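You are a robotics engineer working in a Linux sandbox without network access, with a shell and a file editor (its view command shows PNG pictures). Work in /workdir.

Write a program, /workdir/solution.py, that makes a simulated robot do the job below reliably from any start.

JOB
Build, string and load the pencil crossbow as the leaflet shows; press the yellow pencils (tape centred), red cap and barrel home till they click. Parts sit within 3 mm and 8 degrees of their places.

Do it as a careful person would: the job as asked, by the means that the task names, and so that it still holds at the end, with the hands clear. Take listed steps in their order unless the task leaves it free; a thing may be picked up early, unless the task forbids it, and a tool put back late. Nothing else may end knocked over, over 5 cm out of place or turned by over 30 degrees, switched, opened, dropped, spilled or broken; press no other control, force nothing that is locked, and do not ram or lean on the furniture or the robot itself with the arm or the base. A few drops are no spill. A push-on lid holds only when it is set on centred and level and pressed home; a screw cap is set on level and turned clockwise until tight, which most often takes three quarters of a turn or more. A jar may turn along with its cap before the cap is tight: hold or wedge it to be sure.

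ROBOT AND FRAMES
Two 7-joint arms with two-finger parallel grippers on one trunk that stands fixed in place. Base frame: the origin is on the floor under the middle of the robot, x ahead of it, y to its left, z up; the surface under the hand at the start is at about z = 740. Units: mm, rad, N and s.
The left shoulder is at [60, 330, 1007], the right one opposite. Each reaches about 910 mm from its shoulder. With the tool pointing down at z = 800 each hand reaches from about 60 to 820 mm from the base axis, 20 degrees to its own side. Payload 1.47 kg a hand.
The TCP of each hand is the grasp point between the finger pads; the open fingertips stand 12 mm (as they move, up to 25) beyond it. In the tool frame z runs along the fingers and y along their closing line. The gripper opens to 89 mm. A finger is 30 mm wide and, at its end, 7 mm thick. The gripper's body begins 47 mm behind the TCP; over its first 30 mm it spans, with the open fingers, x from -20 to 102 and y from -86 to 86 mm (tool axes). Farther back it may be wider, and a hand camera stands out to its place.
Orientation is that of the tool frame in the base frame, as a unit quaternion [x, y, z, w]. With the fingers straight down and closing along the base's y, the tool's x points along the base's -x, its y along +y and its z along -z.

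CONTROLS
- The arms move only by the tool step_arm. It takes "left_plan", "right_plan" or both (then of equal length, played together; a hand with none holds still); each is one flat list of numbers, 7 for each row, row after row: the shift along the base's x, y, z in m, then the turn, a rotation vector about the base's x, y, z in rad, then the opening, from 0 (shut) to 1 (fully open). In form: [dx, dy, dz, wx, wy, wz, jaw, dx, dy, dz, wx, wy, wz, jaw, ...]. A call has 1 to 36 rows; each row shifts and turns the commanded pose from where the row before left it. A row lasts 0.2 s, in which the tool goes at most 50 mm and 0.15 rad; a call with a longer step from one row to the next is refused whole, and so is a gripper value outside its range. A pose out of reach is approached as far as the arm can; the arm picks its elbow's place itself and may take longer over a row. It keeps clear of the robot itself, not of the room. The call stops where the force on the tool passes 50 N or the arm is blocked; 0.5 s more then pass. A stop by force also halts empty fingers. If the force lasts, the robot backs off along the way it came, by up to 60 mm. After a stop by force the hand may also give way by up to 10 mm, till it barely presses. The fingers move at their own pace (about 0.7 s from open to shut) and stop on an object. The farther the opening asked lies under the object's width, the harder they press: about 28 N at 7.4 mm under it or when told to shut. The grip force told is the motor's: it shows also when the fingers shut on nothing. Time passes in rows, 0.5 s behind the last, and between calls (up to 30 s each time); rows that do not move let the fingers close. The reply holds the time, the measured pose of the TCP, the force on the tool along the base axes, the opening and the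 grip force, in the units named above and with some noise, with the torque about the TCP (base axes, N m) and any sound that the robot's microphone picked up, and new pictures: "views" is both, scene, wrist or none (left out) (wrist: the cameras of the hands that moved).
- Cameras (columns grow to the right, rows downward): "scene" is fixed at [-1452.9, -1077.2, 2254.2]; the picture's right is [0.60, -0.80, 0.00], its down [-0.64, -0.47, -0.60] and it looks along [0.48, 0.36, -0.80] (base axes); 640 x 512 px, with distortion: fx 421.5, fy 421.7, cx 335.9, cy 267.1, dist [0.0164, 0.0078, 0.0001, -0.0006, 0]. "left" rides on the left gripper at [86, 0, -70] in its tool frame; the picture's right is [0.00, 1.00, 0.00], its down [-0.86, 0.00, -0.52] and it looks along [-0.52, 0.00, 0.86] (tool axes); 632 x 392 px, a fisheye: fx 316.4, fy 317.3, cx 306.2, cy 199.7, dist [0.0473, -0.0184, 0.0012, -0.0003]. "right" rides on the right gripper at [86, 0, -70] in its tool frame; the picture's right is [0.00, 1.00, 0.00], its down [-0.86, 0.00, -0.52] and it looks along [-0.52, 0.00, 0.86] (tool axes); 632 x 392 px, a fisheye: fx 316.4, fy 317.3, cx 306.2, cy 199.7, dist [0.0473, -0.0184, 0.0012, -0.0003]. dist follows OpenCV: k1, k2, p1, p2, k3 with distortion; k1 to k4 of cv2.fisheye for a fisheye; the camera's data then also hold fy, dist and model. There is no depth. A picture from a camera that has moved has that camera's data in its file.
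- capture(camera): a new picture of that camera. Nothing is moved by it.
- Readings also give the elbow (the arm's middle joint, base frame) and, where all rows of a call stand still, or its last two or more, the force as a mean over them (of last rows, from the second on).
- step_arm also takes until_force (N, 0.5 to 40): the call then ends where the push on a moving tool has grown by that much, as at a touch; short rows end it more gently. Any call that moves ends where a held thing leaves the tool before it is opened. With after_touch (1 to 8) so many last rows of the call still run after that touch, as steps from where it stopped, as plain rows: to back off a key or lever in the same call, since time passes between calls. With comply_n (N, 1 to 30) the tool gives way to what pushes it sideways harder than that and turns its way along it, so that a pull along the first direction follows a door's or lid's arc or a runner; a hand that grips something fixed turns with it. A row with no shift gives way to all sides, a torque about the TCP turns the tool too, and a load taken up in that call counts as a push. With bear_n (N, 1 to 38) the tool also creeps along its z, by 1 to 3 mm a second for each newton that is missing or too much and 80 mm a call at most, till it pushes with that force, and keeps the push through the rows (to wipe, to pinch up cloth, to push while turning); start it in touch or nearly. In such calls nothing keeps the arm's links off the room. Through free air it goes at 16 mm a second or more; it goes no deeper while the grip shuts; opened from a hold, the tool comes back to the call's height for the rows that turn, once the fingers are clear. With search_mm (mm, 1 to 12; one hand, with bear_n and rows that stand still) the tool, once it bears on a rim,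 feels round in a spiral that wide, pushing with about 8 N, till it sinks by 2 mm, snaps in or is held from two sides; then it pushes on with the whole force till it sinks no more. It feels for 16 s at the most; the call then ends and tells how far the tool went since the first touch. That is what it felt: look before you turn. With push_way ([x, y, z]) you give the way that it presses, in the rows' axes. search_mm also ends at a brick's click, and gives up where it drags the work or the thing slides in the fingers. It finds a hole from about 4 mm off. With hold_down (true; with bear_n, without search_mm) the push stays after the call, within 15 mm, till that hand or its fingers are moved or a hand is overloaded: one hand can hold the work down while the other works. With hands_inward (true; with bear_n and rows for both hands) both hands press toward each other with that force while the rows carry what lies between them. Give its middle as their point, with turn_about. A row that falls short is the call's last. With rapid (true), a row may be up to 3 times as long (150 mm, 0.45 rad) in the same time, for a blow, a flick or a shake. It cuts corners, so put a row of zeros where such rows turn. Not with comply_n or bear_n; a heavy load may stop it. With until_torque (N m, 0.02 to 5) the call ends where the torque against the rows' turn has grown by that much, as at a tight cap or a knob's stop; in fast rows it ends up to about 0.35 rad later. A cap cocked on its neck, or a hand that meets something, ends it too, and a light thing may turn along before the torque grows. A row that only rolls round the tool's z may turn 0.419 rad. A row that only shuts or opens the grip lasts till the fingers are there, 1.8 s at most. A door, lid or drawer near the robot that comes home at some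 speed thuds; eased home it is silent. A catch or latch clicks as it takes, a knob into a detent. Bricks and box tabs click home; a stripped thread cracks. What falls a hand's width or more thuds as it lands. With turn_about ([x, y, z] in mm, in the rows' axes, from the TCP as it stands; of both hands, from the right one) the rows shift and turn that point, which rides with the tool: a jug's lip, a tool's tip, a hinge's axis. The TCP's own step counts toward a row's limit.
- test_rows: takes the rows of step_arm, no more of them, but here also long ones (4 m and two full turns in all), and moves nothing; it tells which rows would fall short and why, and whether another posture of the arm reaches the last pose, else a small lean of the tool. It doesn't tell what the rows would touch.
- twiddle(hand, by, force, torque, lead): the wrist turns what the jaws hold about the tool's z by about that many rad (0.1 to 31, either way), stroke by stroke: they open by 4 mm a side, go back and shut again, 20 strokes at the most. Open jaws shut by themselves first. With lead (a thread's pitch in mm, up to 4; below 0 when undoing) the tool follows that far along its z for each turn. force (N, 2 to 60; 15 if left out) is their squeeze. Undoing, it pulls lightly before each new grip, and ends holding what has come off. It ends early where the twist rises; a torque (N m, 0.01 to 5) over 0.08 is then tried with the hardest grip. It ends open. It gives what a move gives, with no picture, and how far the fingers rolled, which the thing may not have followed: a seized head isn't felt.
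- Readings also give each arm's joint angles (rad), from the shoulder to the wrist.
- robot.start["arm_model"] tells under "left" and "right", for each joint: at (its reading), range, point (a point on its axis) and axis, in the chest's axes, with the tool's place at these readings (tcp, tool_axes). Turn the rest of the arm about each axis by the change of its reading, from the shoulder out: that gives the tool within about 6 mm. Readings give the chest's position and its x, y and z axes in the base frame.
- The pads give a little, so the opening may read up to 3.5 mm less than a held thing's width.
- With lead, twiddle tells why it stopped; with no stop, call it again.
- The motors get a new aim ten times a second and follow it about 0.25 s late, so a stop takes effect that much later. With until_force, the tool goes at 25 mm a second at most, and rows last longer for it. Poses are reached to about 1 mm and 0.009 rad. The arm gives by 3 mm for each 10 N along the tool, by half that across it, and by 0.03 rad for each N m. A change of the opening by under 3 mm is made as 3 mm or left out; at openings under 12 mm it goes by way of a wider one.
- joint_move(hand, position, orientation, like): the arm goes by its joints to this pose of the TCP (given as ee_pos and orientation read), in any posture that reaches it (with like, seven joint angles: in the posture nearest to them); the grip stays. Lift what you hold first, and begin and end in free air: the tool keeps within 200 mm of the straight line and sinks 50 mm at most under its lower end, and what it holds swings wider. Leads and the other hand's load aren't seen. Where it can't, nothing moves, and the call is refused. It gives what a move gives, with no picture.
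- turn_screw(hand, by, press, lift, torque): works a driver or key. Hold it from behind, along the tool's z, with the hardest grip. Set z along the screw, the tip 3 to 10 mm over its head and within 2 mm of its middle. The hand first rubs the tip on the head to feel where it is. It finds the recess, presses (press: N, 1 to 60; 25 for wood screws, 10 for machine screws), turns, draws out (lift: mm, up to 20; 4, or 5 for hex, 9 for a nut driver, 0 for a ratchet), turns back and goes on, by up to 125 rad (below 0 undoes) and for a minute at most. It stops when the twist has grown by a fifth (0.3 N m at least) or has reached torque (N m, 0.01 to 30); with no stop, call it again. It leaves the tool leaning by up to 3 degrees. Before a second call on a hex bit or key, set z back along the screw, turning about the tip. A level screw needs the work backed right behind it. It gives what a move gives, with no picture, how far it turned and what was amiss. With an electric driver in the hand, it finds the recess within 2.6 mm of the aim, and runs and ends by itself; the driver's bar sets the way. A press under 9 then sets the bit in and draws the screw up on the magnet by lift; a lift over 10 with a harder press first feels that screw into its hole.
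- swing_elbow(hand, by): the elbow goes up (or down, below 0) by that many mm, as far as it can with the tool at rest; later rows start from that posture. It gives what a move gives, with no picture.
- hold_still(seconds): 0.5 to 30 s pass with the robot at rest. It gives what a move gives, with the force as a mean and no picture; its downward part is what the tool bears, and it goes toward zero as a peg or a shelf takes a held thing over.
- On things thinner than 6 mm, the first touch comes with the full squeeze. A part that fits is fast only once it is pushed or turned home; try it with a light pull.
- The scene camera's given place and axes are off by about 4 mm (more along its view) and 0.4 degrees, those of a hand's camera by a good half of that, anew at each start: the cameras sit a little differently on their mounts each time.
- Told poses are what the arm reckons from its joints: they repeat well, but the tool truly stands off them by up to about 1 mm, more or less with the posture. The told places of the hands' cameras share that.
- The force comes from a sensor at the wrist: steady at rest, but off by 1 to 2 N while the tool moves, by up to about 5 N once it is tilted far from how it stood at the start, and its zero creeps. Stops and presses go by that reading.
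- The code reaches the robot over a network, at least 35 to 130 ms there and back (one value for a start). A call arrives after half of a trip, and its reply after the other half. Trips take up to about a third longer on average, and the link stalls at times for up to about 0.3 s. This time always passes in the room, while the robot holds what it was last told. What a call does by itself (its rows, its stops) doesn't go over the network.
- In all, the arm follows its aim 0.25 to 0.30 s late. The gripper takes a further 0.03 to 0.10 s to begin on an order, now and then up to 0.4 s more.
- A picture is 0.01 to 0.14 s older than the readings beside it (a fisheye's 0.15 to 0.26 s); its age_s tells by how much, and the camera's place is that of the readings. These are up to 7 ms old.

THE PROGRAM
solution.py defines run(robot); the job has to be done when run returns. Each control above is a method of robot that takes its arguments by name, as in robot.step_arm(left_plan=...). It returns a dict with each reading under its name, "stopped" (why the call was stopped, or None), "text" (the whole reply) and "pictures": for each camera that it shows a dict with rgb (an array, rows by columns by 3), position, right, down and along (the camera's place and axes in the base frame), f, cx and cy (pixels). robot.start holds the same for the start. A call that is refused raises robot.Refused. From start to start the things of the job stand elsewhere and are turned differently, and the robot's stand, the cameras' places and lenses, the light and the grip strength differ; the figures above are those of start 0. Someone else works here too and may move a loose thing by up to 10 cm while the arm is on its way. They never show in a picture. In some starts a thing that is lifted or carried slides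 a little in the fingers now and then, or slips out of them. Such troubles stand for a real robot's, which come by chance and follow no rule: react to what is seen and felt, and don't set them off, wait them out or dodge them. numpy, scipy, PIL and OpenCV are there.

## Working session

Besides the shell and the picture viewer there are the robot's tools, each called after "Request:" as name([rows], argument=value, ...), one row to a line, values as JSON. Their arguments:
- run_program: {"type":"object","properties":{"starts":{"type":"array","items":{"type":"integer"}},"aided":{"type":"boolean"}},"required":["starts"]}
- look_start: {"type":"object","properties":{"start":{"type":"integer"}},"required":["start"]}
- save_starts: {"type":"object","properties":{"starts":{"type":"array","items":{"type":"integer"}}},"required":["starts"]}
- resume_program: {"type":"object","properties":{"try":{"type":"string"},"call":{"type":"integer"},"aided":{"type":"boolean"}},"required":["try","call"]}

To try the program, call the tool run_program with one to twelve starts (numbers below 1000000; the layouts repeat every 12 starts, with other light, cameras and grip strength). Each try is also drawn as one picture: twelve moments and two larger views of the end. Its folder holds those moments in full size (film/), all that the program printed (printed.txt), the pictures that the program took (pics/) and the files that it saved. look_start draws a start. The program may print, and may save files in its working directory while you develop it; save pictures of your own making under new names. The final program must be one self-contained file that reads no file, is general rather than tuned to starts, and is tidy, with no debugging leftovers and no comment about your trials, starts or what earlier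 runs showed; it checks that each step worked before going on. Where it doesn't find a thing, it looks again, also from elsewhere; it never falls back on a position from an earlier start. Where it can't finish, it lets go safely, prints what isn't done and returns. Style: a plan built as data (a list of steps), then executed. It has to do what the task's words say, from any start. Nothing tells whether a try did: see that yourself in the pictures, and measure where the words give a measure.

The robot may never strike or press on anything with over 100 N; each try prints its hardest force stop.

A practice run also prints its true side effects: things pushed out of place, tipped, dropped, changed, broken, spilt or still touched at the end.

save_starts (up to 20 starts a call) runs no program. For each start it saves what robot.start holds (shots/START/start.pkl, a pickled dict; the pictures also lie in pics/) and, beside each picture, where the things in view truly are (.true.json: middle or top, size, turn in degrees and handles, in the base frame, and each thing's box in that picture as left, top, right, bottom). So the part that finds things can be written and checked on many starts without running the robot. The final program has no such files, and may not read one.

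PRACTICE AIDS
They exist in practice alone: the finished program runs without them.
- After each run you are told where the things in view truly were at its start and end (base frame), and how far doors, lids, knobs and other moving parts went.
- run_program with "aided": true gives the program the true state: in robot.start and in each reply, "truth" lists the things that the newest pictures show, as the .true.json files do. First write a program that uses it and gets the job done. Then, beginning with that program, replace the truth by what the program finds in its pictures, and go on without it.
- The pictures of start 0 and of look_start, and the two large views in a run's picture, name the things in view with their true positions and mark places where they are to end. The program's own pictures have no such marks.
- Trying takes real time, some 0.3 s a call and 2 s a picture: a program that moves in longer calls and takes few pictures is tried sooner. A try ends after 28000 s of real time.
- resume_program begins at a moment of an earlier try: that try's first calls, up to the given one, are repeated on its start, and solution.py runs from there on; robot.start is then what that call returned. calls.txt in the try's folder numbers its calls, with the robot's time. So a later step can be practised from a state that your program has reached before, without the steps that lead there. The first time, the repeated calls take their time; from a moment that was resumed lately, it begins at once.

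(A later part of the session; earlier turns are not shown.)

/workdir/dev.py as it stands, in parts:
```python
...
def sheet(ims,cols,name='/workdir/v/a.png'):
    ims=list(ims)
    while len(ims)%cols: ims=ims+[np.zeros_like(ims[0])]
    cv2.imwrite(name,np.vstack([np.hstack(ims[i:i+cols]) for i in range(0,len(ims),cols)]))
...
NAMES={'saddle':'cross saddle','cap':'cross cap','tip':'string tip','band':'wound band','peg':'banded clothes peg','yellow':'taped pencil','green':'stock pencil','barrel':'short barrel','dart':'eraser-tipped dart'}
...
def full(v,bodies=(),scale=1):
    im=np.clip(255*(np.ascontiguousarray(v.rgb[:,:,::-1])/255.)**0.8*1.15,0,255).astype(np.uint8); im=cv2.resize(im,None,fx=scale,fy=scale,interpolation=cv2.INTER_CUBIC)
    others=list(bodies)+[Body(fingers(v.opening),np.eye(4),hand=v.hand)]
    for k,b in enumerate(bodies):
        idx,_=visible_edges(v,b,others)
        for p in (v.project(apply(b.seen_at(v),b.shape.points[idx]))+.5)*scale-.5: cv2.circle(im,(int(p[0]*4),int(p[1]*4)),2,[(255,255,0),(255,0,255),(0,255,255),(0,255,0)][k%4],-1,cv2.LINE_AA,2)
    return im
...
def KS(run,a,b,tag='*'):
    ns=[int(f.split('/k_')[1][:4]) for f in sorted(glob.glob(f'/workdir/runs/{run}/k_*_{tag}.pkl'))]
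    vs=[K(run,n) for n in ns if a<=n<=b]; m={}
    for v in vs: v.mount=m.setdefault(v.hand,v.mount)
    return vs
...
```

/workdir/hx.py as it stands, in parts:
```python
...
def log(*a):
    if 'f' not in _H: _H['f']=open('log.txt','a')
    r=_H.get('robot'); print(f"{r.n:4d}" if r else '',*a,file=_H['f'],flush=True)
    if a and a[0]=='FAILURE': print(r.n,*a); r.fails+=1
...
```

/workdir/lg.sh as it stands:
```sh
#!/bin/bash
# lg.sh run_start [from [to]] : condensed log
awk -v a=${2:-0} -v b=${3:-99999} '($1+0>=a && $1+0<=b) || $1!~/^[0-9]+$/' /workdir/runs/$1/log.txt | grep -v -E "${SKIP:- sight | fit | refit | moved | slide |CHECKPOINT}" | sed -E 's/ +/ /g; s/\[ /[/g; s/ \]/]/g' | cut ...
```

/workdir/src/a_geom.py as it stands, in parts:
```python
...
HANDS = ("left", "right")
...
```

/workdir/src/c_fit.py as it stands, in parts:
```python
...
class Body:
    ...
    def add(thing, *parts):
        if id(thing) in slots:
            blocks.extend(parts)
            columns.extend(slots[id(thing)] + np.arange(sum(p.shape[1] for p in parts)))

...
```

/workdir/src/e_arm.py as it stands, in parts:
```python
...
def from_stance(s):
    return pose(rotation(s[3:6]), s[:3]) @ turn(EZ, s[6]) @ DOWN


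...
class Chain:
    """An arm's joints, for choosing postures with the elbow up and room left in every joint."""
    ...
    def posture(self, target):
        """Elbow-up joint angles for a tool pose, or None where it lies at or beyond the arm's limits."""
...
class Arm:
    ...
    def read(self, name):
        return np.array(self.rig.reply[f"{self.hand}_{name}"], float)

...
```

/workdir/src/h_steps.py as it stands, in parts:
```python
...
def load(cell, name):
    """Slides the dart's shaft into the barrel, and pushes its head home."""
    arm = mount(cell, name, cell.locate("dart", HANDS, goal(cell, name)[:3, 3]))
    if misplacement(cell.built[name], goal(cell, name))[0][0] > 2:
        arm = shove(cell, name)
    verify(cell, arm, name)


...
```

View /workdir/v/a.png

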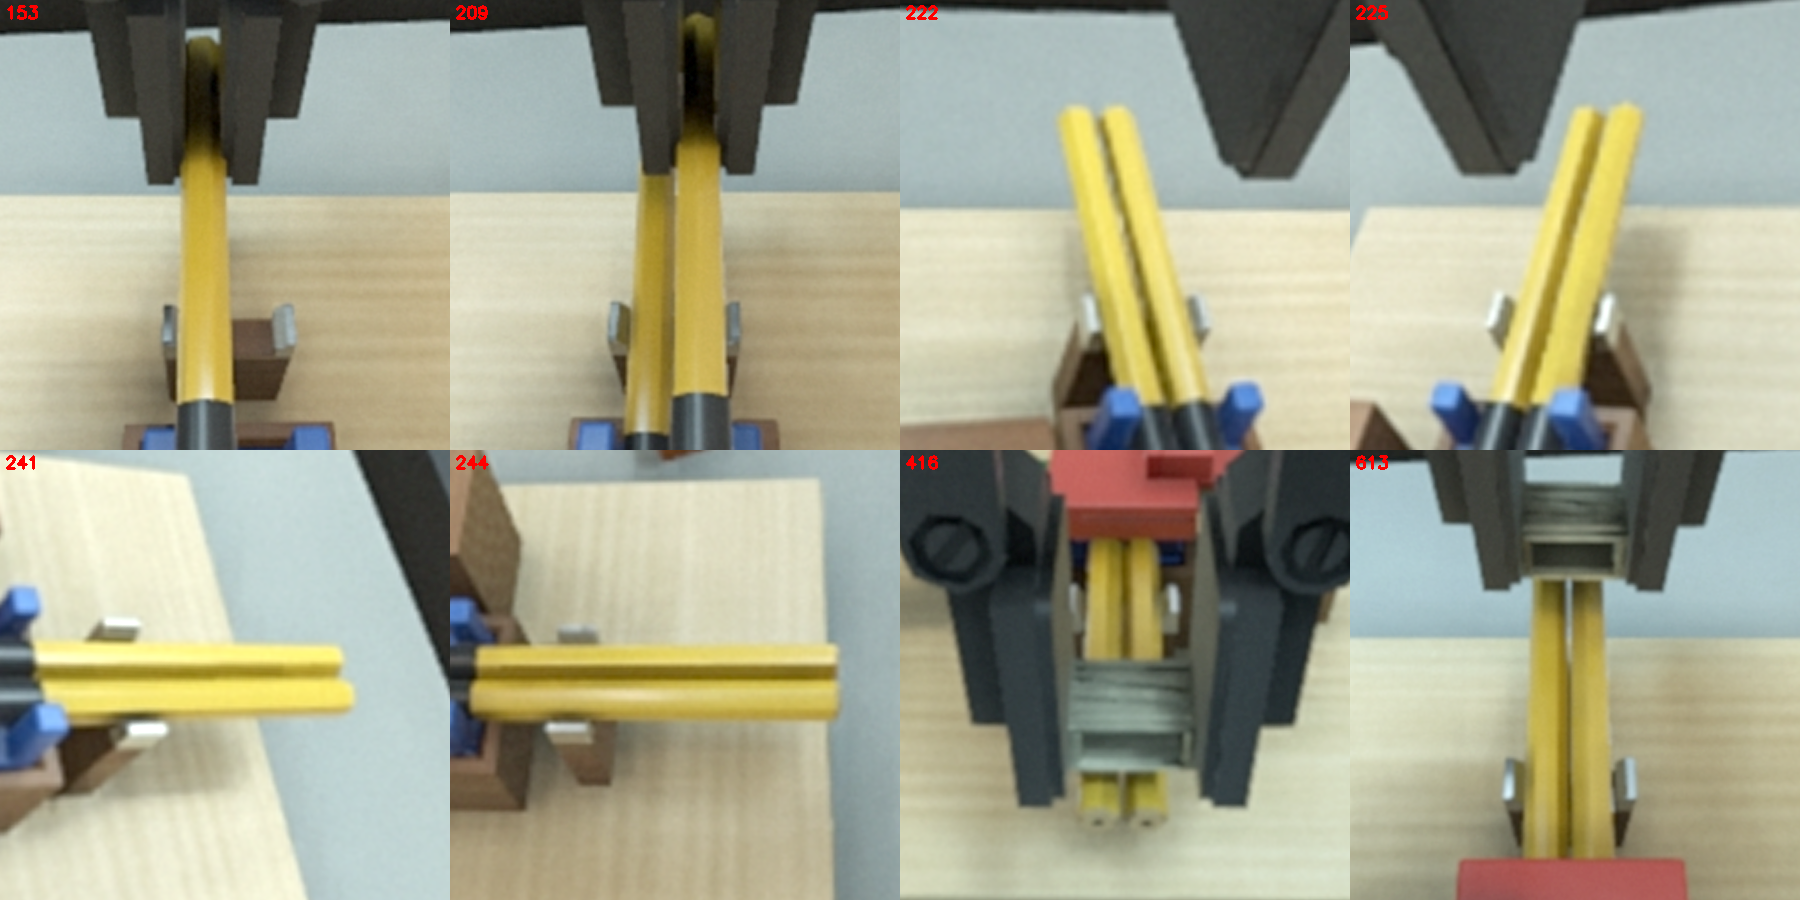

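```bash
cd /workdir; export OMP_NUM_THREADS=1; cat > t.py <<'E'
from dev import *
rows=[]
for f in sorted(glob.glob('runs/02[2345]_*/k_*_sightload.pkl')):
    d=pickle.load(open(f,'rb'))
    if d['load'] and d['load'][0] in('yellow','green'):
        p=(d['reading']@d['load'][1])[:3,3]
        ts=[t for t in d['truth'] if NAMES[d['load'][0]] in t['name']]
        if ts:
            t=min(ts,key=lambda t:np.linalg.norm(t['centre']-p)); rows.append((t['tilt'],d['opening'],d['load'][0],f[5:22]))
for r in sorted(rows):
    if r[0]>2: print(r)
print(collections.Counter(r[1] for r in rows if r[0]<=2))
E
python t.py; grep -E "picked.*width 8 " runs/02[45]*/log.txt | sed -E 's/.*opening ([0-9.]+).*/\1/' | sort | uniq -c
```

```text
(10, 7.3, 'yellow', '024_start112/k_02')
(10, 7.9, 'yellow', '025_start120/k_01')
(12, 7.8, 'yellow', '024_start111/k_02')
(15, 7.6, 'green', '024_start118/k_04')
(15, 7.8, 'yellow', '025_start127/k_02')
(19, 7.2, 'green', '024_start118/k_03')
(24, 7.2, 'yellow', '024_start118/k_02')
(25, 7.2, 'yellow', '025_start120/k_02')
(28, 7.1, 'green', '024_start113/k_03')
(43, 7.8, 'yellow', '025_start127/k_01')
(45, 7.5, 'yellow', '025_start130/k_02')
Counter({8.1: 36, 7.9: 21, 8.0: 15, 8.2: 8})
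      1 0.0
      1 7.3
      2 7.6
      2 7.8
     22 7.9
     18 8.0
     40 8.1
     10 8.2
      8 8.4
      2 8.5
```

```bash
cd /workdir; ./lg.sh 025_start127 120 330 | grep -E "STEP|picked|in hand|last look|choose|verify|FAIL"; sed -n '145,165p' runs/025_start120/calls.txt | cut -c1-200
```

```text
 124 verify saddle [0.21 -0.23 -0.07 0.09 0.38 0.2] [0.75, 0.75] [1.97, 1.97] ERR [0.19 -0.83 -0.33] true yaw 5.0 tilt 0
 124 STEP lay first yellow pencil 0 152.4
 135 choose yellow 3360 1960 1 1 left cost 0.19 w 8 open 19 drop 0.0 tip [-72. 0. -5.] lean 0>0 yaw 174>-175 seatcost 0.0
 141 last look [-0.48 0.09 -0. -0.01 0.02 0.08] 0.69 0.69
 147 picked [0.19 0.38 0.07 -0.24 -0.11 0.17] opening 8.1 width 8 force [-0.1 0. 0.2]
 152 in hand [0.09 -0.1 -0.04 -0. -0.02 -0.01] 0.54 slid [-2.21 -0.1 0.21 0. 0.82 -0.03] 0.57 ERR [0.41 -0.45 -2.01] true yaw -87.0 tilt 43
 168 verify first yellow pencil [-0.48 1.91 0.21 0. 0.09 -0.21] [0.5, 0.74] [1.44, 1.88] ERR [-0.04 0.11 -0.2] true yaw -86.0 tilt 0
 168 STEP press first yellow pencil 0 200.8
 187 verify first yellow pencil [-0.1 -0.05 0.19 0. -0.1 -0.17] [0.74, 0.73] [2.0, 2.0] ERR [0.11 -0.81 -0.22] true yaw -86.0 tilt 0
 187 STEP lay second yellow pencil 0 222.9
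 194 choose yellow 3360 1940 323 149 left cost 2.38 w 8 open 19 drop 8.0 tip [-72. 0. -3.5] lean 0>0 yaw 174>-175 seatcost 0.0
 200 last look [0.03 -0.26 0. -0.02 -0. 0.01] 0.72 0.69
 207 picked [0.68 0.12 0.69 0.2 -0.2 -0.01] opening 8.1 width 8 force [-0.3 0.1 0.2]
 212 in hand [-0.18 -0.1 -0.02 -0. 0.02 0.01] 0.47 slid [1.14 -0.03 -3.5 0.01 3.9 0.01] 0.52 ERR [-0.79 -0.32 -1.45] true yaw -85.0 tilt 15
 228 verify second yellow pencil [0.08 -0.19 0.15 0. -0. -0.21] [0.7, 0.7] [1.75, 1.75] ERR [0.21 -0.51 -0.25] true yaw -86.0 tilt 0
 228 STEP press second yellow pencil 0 270.0
 247 verify second yellow pencil [-0.01 -0.13 0.21 -0. -0.01 -0.14] [0.69, 0.69] [1.81, 1.81] ERR [0.39 -0.83 -0.19] true yaw -86.0 tilt 0
 247 STEP lay first green pencil 0 292.4
 254 choose green 2400 1400 1 1 left cost 0.11 w 8 open 19 drop 0.0 tip [15. 0. -5.] lean 0>0 yaw 174>95 seatcost 0.0
 260 last look [-1.23 0.3 0. 0. 0.05 0.01] 0.65 0.86
 267 picked [0.59 0.09 0.25 -0.02 -0.26 -0.11] opening 8.1 width 8 force [-0.2 0.2 0.8]
 272 in hand [0.17 0.01 0.03 0. -0. -0.01] 0.63 slid [0.35 0. 0.68 0. -0.29 -0.01] 0.64 ERR [-0.2 -0.24 -0.64] true yaw -85.0 tilt 0
 284 verify first green pencil [-0.2 0.09 0.29 0. 0.01 -0.02] [0.88, 0.88] [2.22, 2.22] ERR [-0.11 -0.18 0.09] true yaw -85.0 tilt 0
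 284 STEP lay second green pencil 0 333.0
 291 choose green 2400 1400 397 178 left cost 2.29 w 8 open 19 drop 8.0 tip [15. 0. -3.5] lean 0>0 yaw 174>95 seatcost 0.0
 297 last look [-0.91 0.27 0. 0.01 0.04 -0.04] 0.62 0.85
 304 picked [0.12 0.79 -0.81 0. 0.11 0.12] opening 8.1 width 8 force [-0.1 -0.1 0.4]
 309 in hand [-0.18 0.06 0.06 0. 0.02 -0.02] 0.62 slid [-1.55 -0.01 6.06 0. 6.69 0.03] 0.64 ERR [-0.09 0.16 -0.66] true yaw -86.0 tilt 0
 325 verify second green pencil [0.17 0.25 0.36 0. 0.17 0.12] [0.83, 0.83] [2.04, 2.04] ERR [-0.34 -0.09 0.16] true yaw -85.0 tilt 0
 325 STEP lay cap 0 378.9
145 178.5 s step_arm
146 179.5 s step_arm
147 180.5 s step_arm
148 181.8 s step_arm
149 183.2 s step_arm
150 184.2 s step_arm
151 184.3 s test_rows
152 187.4 s step_arm
153 187.4 s capture
154 187.7 s test_rows
155 189.2 s step_arm
156 190.2 s step_arm
157 191.2 s step_arm
158 192.2 s step_arm
159 193.4 s step_arm
160 195.6 s step_arm
161 196.8 s step_arm
162 198.1 s step_arm
163 198.2 s test_rows
164 199.8 s step_arm
165 201.4 s step_arm
```

```bash
cd /workdir; SKIP=" sight | fit | refit |CHECKPOINT" W=150 ./lg.sh 025_start122 470 640 | head -110
```

```text
 476 moved jig [0.21 0.42 -0. 0. 0. -0.13]
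 476 verify right band [1.13 -0.06 0.23 0.46 -0.89 0.29] [0.77, 0.78] [1.53, 1.54] ERR [0.3 0.48 0.82] true yaw -92.0 tilt 0
 476 STEP thread_on left band 0 564.5
 487 moved tray [-0.13 -0.1 0. -0. 0. -0.03]
 487 studied band [455.88 -237.11 755.37] tilt 180.0 yaw 0.5 0.7 ERR [0.88 0.89 0.37] true yaw -90.0 tilt 0
 487 choose band 3956 2040 51 9 right cost 1.10 w 21.8 open 32.8 drop 0.0 tip [-3. 0. -4.] lean 0>0 yaw -180>178 seatcost 0.0
 491 last look [0.17 0.01 0. 0.03 -0.03 -0.03] 0.63 0.7
 498 picked [-0.19 -0.16 -0.7 0.12 -0.46 -0.31] opening 20.8 width 21.8 force [0.1 0.5 0.]
 502 hold 3.5 [-150. -50. 29.83] [422.78 153.64 793.61 -0.22 -0.14 0. -45.]
 508 held [-0.79 -0.27 0.36 0.17 0.01 0.19] [-7.8 2. 20.4]
 509 moved jig [0.14 -0.33 0. -0. 0. 0.13]
 509 in hand [0.38 -0. -0.05 0. 0.01 -0.] 0.57 slid [-0.96 0.01 -0.37 0. -27.97 -0.] 0.72 ERR [-0.5 1.21 -0.] true yaw -93.0 tilt 1
 509 guides 0.1 [-0.13 -0.02] [0.61, 0.58]
 514 touch [0.49 0.09 2.47 -0.05 0.15 0.22] True
 522 slide [-44.02 -0.4 -0.24 0.04 0.15 0.08] F [0. 0. 0.] M [0.14 0.02 -0.04]
 523 slide [-43.43 -0.07 -0.14 0.04 0.15 0.08] F [-0.09 -0.2 0.2] M [0.17 -0.01 -0.05]
 524 slide [-42.12 -0.32 0.26 0.04 0.15 0.08] F [0.2 0.01 0.3] M [0.15 0.02 -0.04]
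 525 slide [-41.38 -0.19 0.08 0.03 0.29 0.08] F [-1.6 0.03 1.6] M [0.16 0.05 -0.04]
 526 slide [-39.66 -0.22 0.17 0.03 0.26 0.08] F [0.3 0.11 0.4] M [0.17 0.02 -0.05]
 527 slide [-39.47 -0.11 0.37 0.03 0.26 0.08] F [0.01 -0.2 -0.1] M [0.2 0.04 -0.07]
 528 slide [-38.89 0.41 0.67 0.03 0.26 0.08] F [-0.81 0.17 1.5] M [0.2 0.06 -0.06]
 529 slide [-37.4 0.32 0.44 -0.07 0.04 0.11] F [-1.39 -0.36 -0.5] M [0.18 0.06 -0.06]
 530 slide [-37.34 0.39 0.46 -0.21 0.14 0.03] F [-2.87 -0.82 -1.1] M [0.15 0.09 -0.05]
 531 slide [-36.66 0.86 0.46 -0.1 0.15 0.] F [-3.88 -0.66 -1.] M [0.16 0.07 -0.06]
 532 slide [-35.89 1.6 0.26 -0.13 0.15 -0.11] F [-4.4 -0.18 -1.1] M [0.18 0.04 -0.07]
 533 slide [-35.27 2.13 0.48 -0.16 0.28 -0.22] F [-5.51 0.08 -0.4] M [0.23 0.11 -0.09]
 534 slide [-34.31 3.13 0.18 -0.08 0.29 -0.36] F [-6.27 1.65 -0.6] M [0.18 0.16 -0.06]
 535 slide [-32.76 4.55 0.18 0.01 0.29 -0.5] F [-7.41 2.6 -0.3] M [0.2 0.17 -0.07]
 536 slide [-31.65 5.85 0.3 0.09 0.4 -0.64] F [-8.46 3.76 0.1] M [0.24 0.16 -0.08]
 537 slide [-29.61 7.28 0.1 0.2 0.4 -0.67] F [-8.5 4.76 0.1] M [0.25 0.19 -0.08]
 538 slide [-27.29 9.43 0. 0.28 0.41 -0.81] F [-9.37 6.52 0.3] M [0.31 0.19 -0.1]
 553 FAILURE the jig is not where it was thread_on>verify>examine
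 553 STEP thread_on left band 1 661.7
 588 moved jig [4.16 -9.13 0.01 -0.01 -0.01 -3.66]
 588 moved rack [0.49 -0.98 0. 0. 0. -0.]
 588 moved tray [0.94 0.13 0. 0. -0. -0.08]
 598 moved jig [0.3 -0.49 0. -0. 0. 0.08]
 598 studied band [548.38 -16.89 795.94] tilt 11.3 yaw -3.2 0.76 ERR [-0.62 0.11 -0.06] true yaw -94.0 tilt 11
 604 moved jig [-0.07 -0.06 -0. 0. 0. 0.01]
 604 verify left band [-35.87 -0.05 -0.6 -0.54 -5.91 2.04] [0.18, 0.66] [0.56, 1.45] ERR [-0.05 0.19 0.01] true yaw -94.0 tilt 11
 604 FAILURE the left band is not in its place thread_on>verify
 604 STEP thread_on left band 2 721.0
 613 moved jig [-0.12 0.19 0. -0. 0. -0.02]
 613 studied band [548.55 -16.68 795.96] tilt 168.7 yaw 176.8 0.75 ERR [-0.45 0.32 -0.04] true yaw -94.0 tilt 11
 619 moved jig [0.11 0.06 -0. 0. 0. 0.02]
 619 verify left band [-35.83 -0.07 -0.62 -0.99 -6.3 1.98] [0.2, 0.65] [0.58, 1.43] ERR [0.17 0.21 -0.02] true yaw -94.0 tilt 11
 619 FAILURE the left band is not in its place thread_on>verify
 619 STEP thread_on left band 3 735.9
```

```bash
cd /workdir; grep -n "ran into" runs/025_start128/log.txt | head -3; n=$(grep "ran into" runs/025_start128/log.txt | head -1 | awk '{print $1}'); W=260 ./lg.sh 025_start128 $((n-40)) $((n+130)) | head -60; sed -n "$((n-6)),$((n+1))p" runs/025_start128/calls.txt; grep -h -E " hold " runs/025*/log.txt | sed -E 's/ +/ /g' | awk '{print $4,$5,$6,$7}' | tr -d '[]' | awk '{print $1,$2}' | sort | uniq -c
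```

```text
502:1090 FAILURE a hand ran into something second_tip>mount>hold_jig>play>take
515:1149 FAILURE a hand ran into something second_tip>mount>hold_jig>play>take
528:1207 FAILURE a hand ran into something second_tip>mount>hold_jig>play>take
1063 studied tip [342.81 131.35 780.53] tilt 0.0 yaw -106.6 0.75 ERR [-0.19 0.35 0.53] true yaw 163.0 tilt 0
1063 choose tip 4188 1079 9 1 right cost 1.31 w 23 open 34 drop 0.0 tip [0. 0. -5.5] lean 0>0 yaw -107>173 seatcost 0.0
1072 last look [-0.01 -0.22 -0. -0.03 -0.11 0.03] 0.74 0.75
1079 picked [0.46 -0.13 -0.26 -0.12 -0.23 -0.33] opening 22.7 width 23 force [0.3 0.1 -2.1]
1083 hold 3.5 [-120. -50. 33.01] [345.89 125.29 794.32 -0.4 -0.34 0. 0.]
1090 # 1415.1 {'stopped': 'stopped in row 3 (left hand): the force on the tool passed its limit at 69 N (the readings are from after the stop); the commanded pose is now the measured one'}
1090 FAILURE a hand ran into something second_tip>mount>hold_jig>play>take
1090 STEP second_tip left tip 1 1415.1
1105 lowered [-0.25 0.22 0.8 0. 0. -0.22] touch
1122 studied tip [342.52 130.68 780.3] tilt 0.0 yaw -106.5 0.75 ERR [-0.48 0.68 0.3] true yaw 164.0 tilt 0
1122 choose tip 4188 1084 13 2 right cost 1.33 w 23 open 34 drop 0.0 tip [0. 0. -4.] lean 0>0 yaw -107>173 seatcost 0.0
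1131 last look [0.01 0.16 0. -0.01 -0.01 0.01] 0.76 0.75
1138 picked [1.03 0.36 -0.09 -0.07 0.09 -0.25] opening 23.2 width 23 force [0.1 -0.1 -1.7]
1142 hold 3.5 [-120. -50. 33.02] [345.6 125.37 794.32 -0.4 -0.34 0. 0.]
1149 # 1507.1 {'stopped': 'stopped in row 3 (left hand): the force on the tool passed its limit at 70 N (the readings are from after the stop); the commanded pose is now the measured one'}
1149 FAILURE a hand ran into something second_tip>mount>hold_jig>play>take
1149 STEP second_tip left tip 2 1507.1
1164 lowered [-0.08 0.1 0.38 -0.16 -0.02 -0.16] touch
1181 studied tip [342.31 130.39 780.62] tilt 0.0 yaw -106.2 0.74 ERR [0.31 -0.61 0.62] true yaw 164.0 tilt 0
1181 choose tip 4188 1086 7 1 right cost 1.28 w 23 open 34 drop 0.0 tip [0. 0. -5.5] lean 0>0 yaw -106>173 seatcost 0.0
1190 last look [-0.39 -0.14 -0. -0.01 -0.06 0.03] 0.73 0.74
1196 picked [-0.1 0.36 0.03 -0.07 -0.48 0.19] opening 22.7 width 23 force [0.5 0. -2.]
1200 hold 3.5 [-120. -50. 33.01] [345.73 125.17 794.31 -0.4 -0.34 0. 0.]
1207 # 1599.7 {'stopped': 'stopped in row 3 (left hand): the force on the tool passed its limit at 58 N (the readings are from after the stop); the commanded pose is now the measured one'}
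1207 FAILURE a hand ran into something second_tip>mount>hold_jig>play>take
1207 STEP second_tip left tip 3 1599.7
1084 1404.6 s step_arm
1085 1408.5 s joint_move
1086 1408.5 s test_rows
1087 1410.2 s step_arm
1088 1412.0 s step_arm
1089 1414.1 s step_arm
1090 1415.1 s step_arm
1091 1416.3 s step_arm
      6 -120. -50.
      1 -120. -68.
      9 -120. 68.
     18 -150. -50.
     18 -150. 50.
      4 52. -50.
      5 52. 50.
```

```bash
cd /workdir; cat > t.py <<'E'
import glob,re,numpy as np
for f in sorted(glob.glob('runs/02[45]_*/log.txt')):
    step=None; out=[]; cur=None
    for l in open(f):
        w=l.split()
        if len(w)<3: continue
        nums=lambda s:[float(x) for x in re.findall(r'-?\d+\.?\d*',s)]
        if w[1]=='STEP': step=' '.join(w[3:-2])
        if w[1]=='touch': cur=dict(step=step,touch=nums(l.split('touch')[1])[2],F=0,y=0,j=0,n=w[0]); out.append(cur)
        if w[1]=='slide' and cur:
            v=nums(l.split('slide')[1]); cur['F']=max(cur['F'],-v[6]) if abs(v[0])>2 else cur['F']; cur['y']=max(cur['y'],abs(v[1]))
        if w[1]=='jammed' and cur: cur['j']+=1
    print(f[5:17],' | '.join(f"{c['step'][:1]}{c['step'].split()[-1][:2]} {c['touch']:.1f} F{c['F']:.1f} y{c['y']:.1f}"+(f" J{c['j']}" if c['j'] else '') for c in out))
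E
python t.py
```

```text
024_start108 
024_start109 
024_start110 rba 0.1 F5.7 y1.2 | lba 0.2 F5.9 y4.0 | ppe -0.0 F0.2 y0.7
024_start111 rba 0.3 F4.5 y0.6 | lba 0.3 F2.8 y0.5 | ppe -0.0 F0.2 y0.7
024_start112 rba 0.6 F5.8 y0.6 | lba -0.1 F4.7 y2.9 | ppe 0.2 F0.1 y0.7
024_start113 rba -0.6 F3.9 y0.8 | lba -0.8 F1.9 y0.6 | ppe 1.1 F0.4 y0.5 | rti 0.1 F2.6 y0.5 | lti 0.2 F2.3 y0.5 | dda -1.3 F0.6 y0.7
024_start115 rba 0.4 F1.1 y0.3 | lba 1.3 F5.4 y3.9 | ppe 0.3 F0.3 y1.1
024_start116 rba -0.2 F3.0 y0.7 | lba 0.4 F4.0 y1.7 | ppe 1.5 F0.2 y0.8 | rti 1.0 F0.0 y0.9 | lti 0.6 F0.7 y0.6 | dda 0.5 F0.2 y1.2
024_start117 
024_start118 rba -0.1 F4.6 y0.7 | lba -0.6 F3.5 y0.7 | ppe 0.7 F0.8 y1.4
025_start120 rba 0.2 F6.3 y1.6 J9 | rba 0.2 F6.5 y18.3 J7 | rba 0.9 F6.5 y1.7 J9 | rba 0.8 F7.5 y1.9 J9 | rba 0.6 F7.4 y1.8 J9
025_start121 rba 0.1 F4.5 y0.5 | lba -0.3 F3.1 y1.2 | ppe -0.2 F0.1 y0.8 | rti 0.1 F1.1 y0.5 | lti -0.1 F0.6 y0.6 | dda -0.5 F0.0 y1.0
025_start122 rba -0.3 F4.8 y0.5 | lba 2.5 F9.4 y9.4
025_start123 rba -0.6 F3.6 y0.8 | lba 0.4 F3.1 y0.6 | ppe 0.2 F0.4 y0.6 | rti 0.0 F3.6 y1.1 | lti 0.4 F0.9 y0.6 | dda -0.2 F0.1 y1.4
025_start124 rba 0.2 F3.7 y0.5 | lba -0.1 F1.0 y0.4 | ppe 0.1 F0.8 y0.4 | rti 0.3 F0.6 y0.4 | lti 0.0 F1.0 y0.7 | dda -0.6 F0.1 y0.9
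025_start125 rba -1.2 F3.2 y1.0 | lba -0.8 F1.7 y0.9 | ppe -0.6 F0.9 y1.0 | rti 0.5 F1.1 y1.3 | lti 0.6 F0.6 y2.2 | dda 0.0 F0.2 y1.3
025_start126 rba 0.8 F2.0 y0.5 | lba 0.0 F3.1 y0.6 | ppe -0.6 F0.5 y0.9 | rti 0.1 F1.8 y0.9 | lti 0.2 F3.6 y0.4 | dda -0.8 F0.7 y0.5
025_start127 rba -0.4 F1.9 y0.7
025_start128 rba 0.6 F5.9 y1.0 J3 | lba 0.4 F1.3 y0.7 | ppe 0.5 F0.6 y0.8 | rti 0.2 F0.9 y0.8
025_start129 rba -0.8 F6.1 y0.3 J1 | lba -3.6 F3.4 y0.6 | ppe 0.4 F0.2 y0.7 | rti -0.1 F1.0 y0.8 | lti 0.6 F0.6 y1.0 | dda 0.2 F0.1 y1.0
025_start130 rba -0.0 F2.6 y0.6 | lba 0.6 F0.7 y0.6 | ppe -0.5 F0.1 y1.0 | rti 0.5 F1.4 y0.7 | lti 0.5 F6.5 y1.2 J5 | lti 0.5 F1.2 y0.8 | dda 0.5 F0.5 y1.2
025_start131 rba 0.1 F3.8 y0.8 | lba -0.4 F6.1 y5.1 | ppe 0.1 F0.1 y0.7 | rti 1.4 F0.4 y1.9 | lti 0.4 F0.8 y0.4 | dda -1.4 F0.3 y0.5
```

```bash
cd /workdir; export OMP_NUM_THREADS=1; cat > t.py <<'E'
from dev import *
import re
st=pickle.load(open('shots/8/start.pkl','rb'))
ch={h:Chain(st,h) for h in HANDS}
print(ch['left'].range)
seen=set()
for f in sorted(glob.glob('runs/02[45]_*/log.txt')):
    L=open(f).read().split('\n')
    for i,l in enumerate(L):
        w=l.split()
        if len(w)>2 and w[1]=='STEP': step=' '.join(w[3:-2])
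        if len(w)>2 and w[1]=='hold':
            v=[float(x) for x in re.findall(r'-?\d+\.?\d*',l.split('hold')[1])]
            T=from_stance(np.array(v[4:])); h='right' if step=='peg' else 'left'
            q=ch[h].posture(T)
            nxt=[m for m in L[i:i+8] if ' held ' in m or 'FAIL' in m][:1]
            key=(f,step)
            if key in seen: continue
            seen.add(key)
            if f[5:8]=='025': print(f[14:17],step[:7].ljust(7),np.array(v[1:3]).astype(int),'lean',round(np.degrees(np.linalg.norm(v[7:10]))),None if q is None else q.round(1),re.sub(' +',' ',nxt[0].split(']')[-2]) if nxt and 'held' in nxt[0] else 'FAIL')
E
python t.py; ls runs/025_start128/cp_*; grep CHECKPOINT runs/025_start128/log.txt | tail -2
```

```text
[[-3.05  3.05]
 [-2.02  2.06]
 [-3.05  3.05]
 [-0.05  3.16]
 [-3.05  3.05]
 [-1.66  3.11]
 [-3.05  3.05]]
120 right b [-150   50] lean 15 [0.  0.2 0.  2.4 0.3 0.8 0.6]  [-9.6 -0.4 21.5
121 right b [-150   50] lean 15 [0.2 0.5 0.  1.9 0.3 0.9 0.8]  [-10.4 1.8 19.8
121 left ba [-150  -50] lean 15 [0.3 0.1 0.  2.6 0.6 0.3 2.2]  [-8.7 0.6 21.1
121 peg     [52 50] lean 15 [0.5 0.6 0.  1.8 0.4 0.7 1.8]  [-8.5 -4.2 20.8
121 right t [-120   68] lean 15 [0.2 0.6 0.  1.7 0.2 1.  0.9]  [-8.1 2.3 18.6
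121 left ti [-150  -50] lean 15 [0.3 0.1 0.  2.6 0.5 0.3 2.2]  [-7.4 1.1 21.4
122 right b [-150   50] lean 15 [0.3 0.4 0.  2.  0.3 0.8 0.8]  [-10.6 3. 21.2
122 left ba [-150  -50] lean 15 [0.5 0.  0.  2.6 0.5 0.3 2.3]  [-7.8 2. 20.4
123 right b [-150   50] lean 15 [0.1 0.4 0.  2.  0.3 0.8 1.4]  [-9.5 0.2 18.8
123 left ba [-150  -50] lean 15 [0.3 0.  0.  2.7 0.5 0.2 2.2]  [-8.2 -0.2 20.6
123 peg     [ 52 -50] lean 15 [0.6 0.5 0.  2.  0.4 0.6 1.9]  [-7.1 -5.3 18.9
123 right t [-150   50] lean 15 [0.1 0.4 0.  2.  0.3 0.8 1.4]  [-8.6 -0.4 19.1
123 left ti [-150  -50] lean 30 [-0.1  0.2  0.   2.7 -1.1 -0.4 -1.3]  [-6.8 3. 20. 
124 right b [-150   50] lean 15 [0.1 0.3 0.  2.1 0.3 0.8 0.7]  [-8.6 2.2 19.6
124 left ba [-150  -50] lean 15 [ 0.2 -0.1  0.   2.8  0.6  0.3  2. ]  [-7.3 -0.1 19.2
124 peg     [52 50] lean 15 [0.6 0.5 0.  2.  0.4 0.6 1.9]  [-8.5 -6.9 19.7
124 right t [-150   50] lean 15 [0.1 0.3 0.  2.1 0.3 0.9 0.7]  [-8.1 1.9 17.8
124 left ti [-120  -50] lean 15 [ 0.4 -0.1  0.   2.8  0.6  0.2  2.2]  [-7.4 0.6 20.5
125 right b [-150   50] lean 15 [0.2 0.8 0.  1.3 0.3 1.1 0.8]  [-9.1 1.4 20.1
125 left ba [-150  -50] lean 30 [0.3 0.3 0.  2.2 1.2 0.3 0.7]  [-8.1 0.1 18.6
125 peg     [ 52 -50] lean 15 [0.5 0.5 0.  1.9 0.4 0.6 1.7]  [-9.8 -4.9 19.6
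125 right t [-150   50] lean 15 [0.2 0.9 0.  1.3 0.2 1.2 0.8]  [-9.6 1. 19.7
125 left ti [-150  -50] lean 15 [0.3 0.4 0.  2.2 0.4 0.4 2.3]  [-7.2 1.8 19.5
126 right b [-150   50] lean 15 [0.2 0.4 0.  2.  0.3 0.8 0.7]  [-9.2 2.2 19.6
126 left ba [-150  -50] lean 15 [0.3 0.  0.  2.7 0.6 0.3 2.1]  [-8. 1.4 19.8
126 peg     [52 50] lean 0 [ 0.6  0.6  0.   1.8 -0.   0.8  2.2]  [-8.4 -5.1 19.7
126 right t [-120   68] lean 15 [0.2 0.5 0.  1.8 0.2 1.  0.1]  [-9.9 2.9 19.6
126 left ti [-150  -50] lean 15 [0.3 0.  0.  2.7 0.6 0.2 2.2]  [-8.2 1. 19.6
127 right b [-150   50] lean 15 [-0.   0.3  0.   2.3  0.3  0.8  0.5]  [-8.4 -0.3 19.7
128 right b [-150   50] lean 15 [0.4 0.3 0.  2.2 0.4 0.8 0.9]  [-9.5 3.3 21.1
128 left ba [-150  -50] lean 15 [ 0.6 -0.1  0.   2.9  0.6  0.2  1.6]  [-9.5 1.9 21.8
128 peg     [52 50] lean 15 [0.5 0.2 0.  2.4 0.5 0.5 1.7]  [-8.6 -4.7 20.6
128 right t [-120   68] lean 15 [0.4 0.4 0.  2.1 0.3 0.9 0.2]  [-10.2 4.2 20. 
128 left ti [-120  -50] lean 30 [ 0.3  0.   0.   3.  -0.8 -0.4 -2.1] FAIL
129 right b [-150   50] lean 15 [0.1 0.3 0.  2.1 0.3 0.8 1.4]  [-9.8 0.4 20.4
129 left ba [-150  -50] lean 15 [ 0.3 -0.1  0.   2.8  0.6  0.2  2.1]  [-8.9 -0.1 22.2
129 peg     [ 52 -50] lean 15 [0.7 0.3 0.  2.2 0.4 0.4 1.9]  [-8.1 -6.6 20.7
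129 right t [-120   68] lean 15 [0.2 0.4 0.  2.  0.3 0.9 0.7]  [-9.4 1. 19.7
129 left ti [-150  -50] lean 15 None  [-7.4 -1. 19.8
130 right b [-150   50] lean 15 [0.1 0.4 0.  2.1 0.3 0.8 0.6]  [-8.7 1. 19.5
130 left ba [-150  -50] lean 15 [ 0.2 -0.   0.   2.7  0.6  0.3  2. ]  [-6.2 0.1 21.2
130 peg     [ 52 -50] lean 0 [ 0.8  0.4  0.   2.  -0.   0.7 -2.4]  [-5.7 -7.1 18.8
130 right t [-120   68] lean 30 [0.1 0.6 0.  1.7 0.4 1.2 0.6]  [-7.5 1.5 18.3
130 left ti [-120   68] lean 15 [ 0.2  0.5  0.   1.9  0.2  0.9 -0. ]  [-9.1 1.3 19.6
131 right b [-150   50] lean 15 [0.3 0.2 0.  2.3 0.4 0.7 0.8]  [-9.4 2.6 21.4
131 left ba [-150  -50] lean 30 [ 0.5 -0.2  0.   2.9  1.8  0.2  0.3]  [-6.4 3.4 21.9
131 peg     [52 50] lean 15 [0.6 0.3 0.  2.2 0.5 0.6 1.7]  [-7.4 -4.9 19.9
131 right t [-120   68] lean 15 [0.3 0.4 0.  2.1 0.3 0.9 0.1]  [-8.4 3.8 18.1
131 left ti [-120  -68] lean 0 [ 0.6 -0.1  0.   2.7  0.   0.5 -2.6]  [-7.2 5.6 21. 
runs/025_start128/cp_01.pkl
runs/025_start128/cp_02.pkl
runs/025_start128/cp_03.pkl
runs/025_start128/cp_04.pkl
runs/025_start128/cp_05.pkl
runs/025_start128/cp_06.pkl
runs/025_start128/cp_07.pkl
runs/025_start128/cp_08.pkl
runs/025_start128/cp_09.pkl
runs/025_start128/cp_10.pkl
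runs/025_start128/cp_11.pkl
runs/025_start128/cp_12.pkl
runs/025_start128/cp_13.pkl
runs/025_start128/cp_14.pkl
runs/025_start128/cp_15.pkl
runs/025_start128/cp_16.pkl
runs/025_start128/cp_17.pkl
1002 CHECKPOINT 16 cpu 200 rss 290 21:52
1008 CHECKPOINT 17 cpu 201 rss 290 21:52
```

```bash
cd /workdir; SKIP=" refit | moved |CHECKPOINT| slide " W=220 ./lg.sh 025_start127 480 1000 | grep -v -E " sight " | head -70; grep -h "wound band" runs/025_start127/printed.txt | head
```

```text
 491 verify right band [-0.74 0.36 0.37 -0.17 -0.61 0.05] [0.81, 0.8] [1.64, 1.63] ERR [0.28 -0.41 0.96] true yaw -86.0 tilt 0
 491 STEP thread_on left band 0 604.6
 526 fit band [437.2 700.22 820.14] tilt 94 [0.44 0.14 0.82] False
 526 fit band [698.36 694.1 795.27] tilt 62 [0.67 0.26 1.17] False
 526 fit band [375.59 716.65 805.21] tilt 78 [0.51 0.16 0.92] False
 539 fit band [698.08 719.73 807.97] tilt 22 [0.11 0.06 0.41] False
 539 fit band [593.3 562.08 761.33] tilt 21 [0.66 0.33 1.49] True
 539 fit band [698.08 719.73 807.97] tilt 22 [0.11 0.06 0.41] False
 550 fit band [591.19 571.4 761.85] tilt 24 [0.33 0.18 1.] True
 550 fit band [590.97 572.47 758.81] tilt 22 [0.33 0.19 1.02] True
 550 fit band [531.35 404.79 777.86] tilt 84 [0.6 0.26 1.25] True
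 550 fit band [590.97 572.47 758.81] tilt 22 [0.33 0.19 1.02] True
 581 fit band [699.03 690.63 797.78] tilt 67 [0.64 0.1 0.99] False
 581 fit band [414.03 703.83 816.9] tilt 84 [0.46 0.13 0.83] False
 581 fit band [359.34 715.15 806.08] tilt 75 [0.56 0.2 1.] False
 591 fit band [361.57 751.33 772.31] tilt 112 [0.27 0.14 0.66] False
 591 fit band [240.79 634.26 749.2] tilt 18 [0.55 0.25 1.3] True
 591 fit band [361.57 751.33 772.31] tilt 112 [0.27 0.14 0.66] False
 594 no direct way [366.91 688.27 1029.8 0.13 -0.11 0. 122.39] [271.24 682.73 859.97 0.3 -0.18 0. -10.71]
 594 FAILURE the left hand found no way to its aim thread_on>locate>study>inspect>travel
 594 STEP thread_on left band 1 754.1
 603 fit band [248.51 612.88 756.38] tilt 18 [0.33 0.18 0.9] True
 603 fit band [248.62 622.3 756.86] tilt 19 [0.34 0.17 0.89] True
 603 fit band [254.33 523.88 831.68] tilt 25 [0.73 0.37 1.34] False
 603 fit band [248.62 622.3 756.86] tilt 19 [0.34 0.17 0.89] True
 634 fit band [434.16 710.53 811.46] tilt 91 [0.51 0.16 0.91] False
 634 fit band [710.52 684.53 803.67] tilt 120 [0.58 0.24 1.06] False
 634 fit band [324.94 708.52 811.35] tilt 107 [0.5 0.19 0.93] False
 647 fit band [721.76 708.22 801.98] tilt 128 [0.19 0.1 0.52] False
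 647 fit band [594.31 561.32 761.4] tilt 23 [0.67 0.33 1.5] True
 647 fit band [721.76 708.22 801.98] tilt 128 [0.19 0.1 0.52] False
 658 fit band [589.15 561.25 742.75] tilt 180 [0.42 0.29 0.69] True
 658 fit band [589.37 561.44 742.41] tilt 177 [0.43 0.31 0.67] True
 658 fit band [589.37 561.44 742.41] tilt 177 [0.43 0.31 0.67] True
 689 fit band [701.84 688.82 798.33] tilt 62 [0.64 0.26 1.13] False
 689 fit band [434.79 711.28 810.07] tilt 82 [0.53 0.16 0.93] False
 689 fit band [708.55 708.15 787.47] tilt 116 [0.63 0.25 1.12] False
 702 fit band [713.67 712.87 807.71] tilt 0 [0.05 0.03 0.38] False
 702 fit band [594.76 562.13 764.17] tilt 167 [0.68 0.34 1.45] True
 702 fit band [713.67 712.87 807.71] tilt 0 [0.05 0.03 0.38] False
 713 fit band [592.59 557.27 742.9] tilt 0 [0.49 0.3 0.79] True
 713 fit band [591.15 563.61 757.5] tilt 17 [0.29 0.17 0.96] True
 713 fit band [542.37 419.03 813.5] tilt 16 [0.46 0.24 0.94] False
 713 fit band [591.15 563.61 757.5] tilt 17 [0.29 0.17 0.96] True
 744 fit band [707.21 686.93 799.37] tilt 61 [0.64 0.1 0.98] False
 744 fit band [409.69 714.19 808.17] tilt 86 [0.47 0.13 0.84] False
 744 fit band [360.13 714.18 807.08] tilt 103 [0.52 0.16 0.92] False
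 754 fit band [362.75 741.68 795.73] tilt 93 [0.16 0.09 0.49] False
 754 fit band [245.28 723.27 801.31] tilt 71 [0.47 0.21 0.92] False
 754 fit band [362.75 741.68 795.73] tilt 93 [0.16 0.09 0.49] False
 754 FAILURE no band was found thread_on>locate
 754 STEP thread_on left band 2 982.0
 785 fit band [309.79 722.6 799.52] tilt 103 [0.52 0.21 0.96] False
 785 fit band [397.61 718.44 804.84] tilt 86 [0.47 0.13 0.85] False
 785 fit band [697.44 698.83 792.63] tilt 116 [0.67 0.15 1.06] False
 795 fit band [290.98 743.86 787.51] tilt 114 [0.34 0.15 0.73] False
 795 fit band [246.5 659.9 751.93] tilt 71 [0.52 0.2 1.22] True
 795 fit band [290.98 743.86 787.51] tilt 114 [0.34 0.15 0.73] False
 804 fit band [242.41 658.41 750.43] tilt 11 [0.28 0.14 0.91] True
 804 fit band [242.4 658.5 750.35] tilt 11 [0.28 0.13 0.92] True
 804 fit band [259.59 686.55 794.83] tilt 107 [0.41 0.19 0.84] False
 804 fit band [242.4 658.5 750.35] tilt 11 [0.28 0.13 0.92] True
 835 fit band [391.48 717.68 804.64] tilt 98 [0.46 0.16 0.87] False
 835 fit band [306.36 717.07 804.] tilt 101 [0.43 0.21 0.89] False
 835 fit band [698.03 693.21 796.4] tilt 119 [0.68 0.26 1.18] False
 848 fit band [706.61 722.17 810.63] tilt 33 [0.15 0.08 0.47] False
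 848 fit band [594.02 562.19 762.56] tilt 21 [0.67 0.33 1.48] True
 848 fit band [706.61 722.17 810.63] tilt 33 [0.15 0.08 0.47] False
 859 fit band [592.27 571.49 760.06] tilt 24 [0.32 0.19 1.01] True
 859 fit band [607.22 547.4 767.11] tilt 18 [0.35 0.21 0.94] True
```

```bash
cd /workdir; export OMP_NUM_THREADS=1; SKIP="CHECKPOINT" W=200 ./lg.sh 025_start127 0 80 | grep -E "band|furniture"; SKIP="CHECKPOINT" W=200 ./lg.sh 025_start127 380 526 | grep -E "band|STEP" | grep -v verify; cat > t.py <<'E'
from dev import *
last=None
for f in sorted(glob.glob('runs/025_start127/k_*.pkl')):
    d=pickle.load(open(f,'rb'))
    s=[(t['centre'],t['tilt']) for t in d['truth'] if NAMES['band'] in t['name']]
    if s!=last and s: print('  ',os.path.basename(f),s); last=s
vs=KS('025_start127',492,526,'survey')
print(len(vs))
sheet([full(v) for v in vs],3)
E
python t.py | head -30
```

```text
 32 furniture jig [441.83 182.79 773.84] -85.8 0.39
 32 furniture rack [437.74 473.25 753.25] -96.6 0.57
 32 furniture tray [421.82 -93.45 749.7] -92.2 0.4
 32 furniture leaflet [852.64 181.11 872.] -4.7 0.35
 78 sight band 0.69 [426.03 -78.05 757.]
 78 fit band [428.62 -76.01 756.26] tilt 180 [0.7 0.28 1.54] True
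 78 sight band 0.34 [573.03 110.95 757.]
 78 fit band [568.33 103.61 756.86] tilt 180 [0.4 0.12 1.08] True
 388 STEP thread_on right band 0 456.8
 402 sight band 0.5 [564.33 108.61 745.]
 402 fit band [569.4 107.69 758.92] tilt 26 [0.41 0.15 1.06] True
 402 fit band [571.48 100.7 767.92] tilt 27 [0.39 0.16 1.05] True
 402 sight band 0.54 [463.33 178.61 780.]
 402 sight band 0.5 [565.33 109.61 745.]
 402 sight band 0.49 [589.33 184.61 815.]
 402 sight band 0.48 [577.33 241.61 808.]
 402 sight band 0.43 [544.33 244.61 759.]
 402 fit band [455.48 170.07 780.95] tilt 15 [0.69 0.26 1.45] True
 402 fit band [571.48 100.7 767.92] tilt 27 [0.39 0.16 1.05] True
 411 sight band 0.28 [466.48 181.07 780.]
 411 fit band [461.14 192.71 770.83] tilt 0 [0.26 0.1 0.92] True
 411 fit band [447.65 182.5 775.] tilt 30 [0.39 0.12 1.01] True
 411 sight band 0.77 [362.48 29.07 815.]
 411 sight band 0.34 [572.48 113.07 773.]
 411 sight band 0.32 [548.48 161.07 801.]
 411 sight band 0.31 [389.48 149.07 780.]
 411 fit band [447.65 182.5 775.] tilt 30 [0.39 0.12 1.01] True
 422 sight band 0.73 [430.62 -77.01 745.]
 422 fit band [429.4 -76.12 754.98] tilt 180 [0.75 0.32 1.63] True
 422 fit band [429.4 -76.12 754.98] tilt 180 [0.75 0.32 1.63] True
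 422 studied band [429.41 -76.12 754.97] tilt 180.0 yaw 177.9 0.75 ERR [0.41 -0.12 -0.03] true yaw -92.0 tilt 0
 422 choose band 3956 2090 121 12 right cost 1.19 w 21.8 open 32.8 drop 0.0 tip [-3. 0. -4.] lean 0>0 yaw -2>5 seatcost 0.0
 491 STEP thread_on left band 0 604.6
 526 sight band 0.52 [439.94 718.99 809.]
 526 sight band 0.5 [700.94 685.99 809.]
 526 sight band 0.49 [376.94 718.99 809.]
 526 sight band 0.42 [244.94 -232.01 745.]
 526 sight band 0.41 [244.94 472.99 785.]
 526 sight band 0.39 [244.94 358.99 785.]
 526 sight band 0.37 [244.94 325.99 745.]
 526 sight band 0.36 [469.94 103.99 773.]
 526 fit band [437.2 700.22 820.14] tilt 94 [0.44 0.14 0.82] False
 526 fit band [698.36 694.1 795.27] tilt 62 [0.67 0.26 1.17] False
 526 fit band [375.59 716.65 805.21] tilt 78 [0.51 0.16 0.92] False
   k_0006_survey.pkl [([266.0, 1.0, 746.0], 180), ([429.0, -76.0, 755.0], 0)]
   k_0441_sightload.pkl [([266.0, 1.0, 746.0], 180), ([369.0, 134.0, 816.0], 0)]
   k_0475_finishslide.pkl [([266.0, 1.0, 746.0], 180), ([393.0, 136.0, 797.0], 0)]
   k_0488_examine.pkl [([266.0, 1.0, 746.0], 180), ([393.0, 136.0, 796.0], 0)]
8
```

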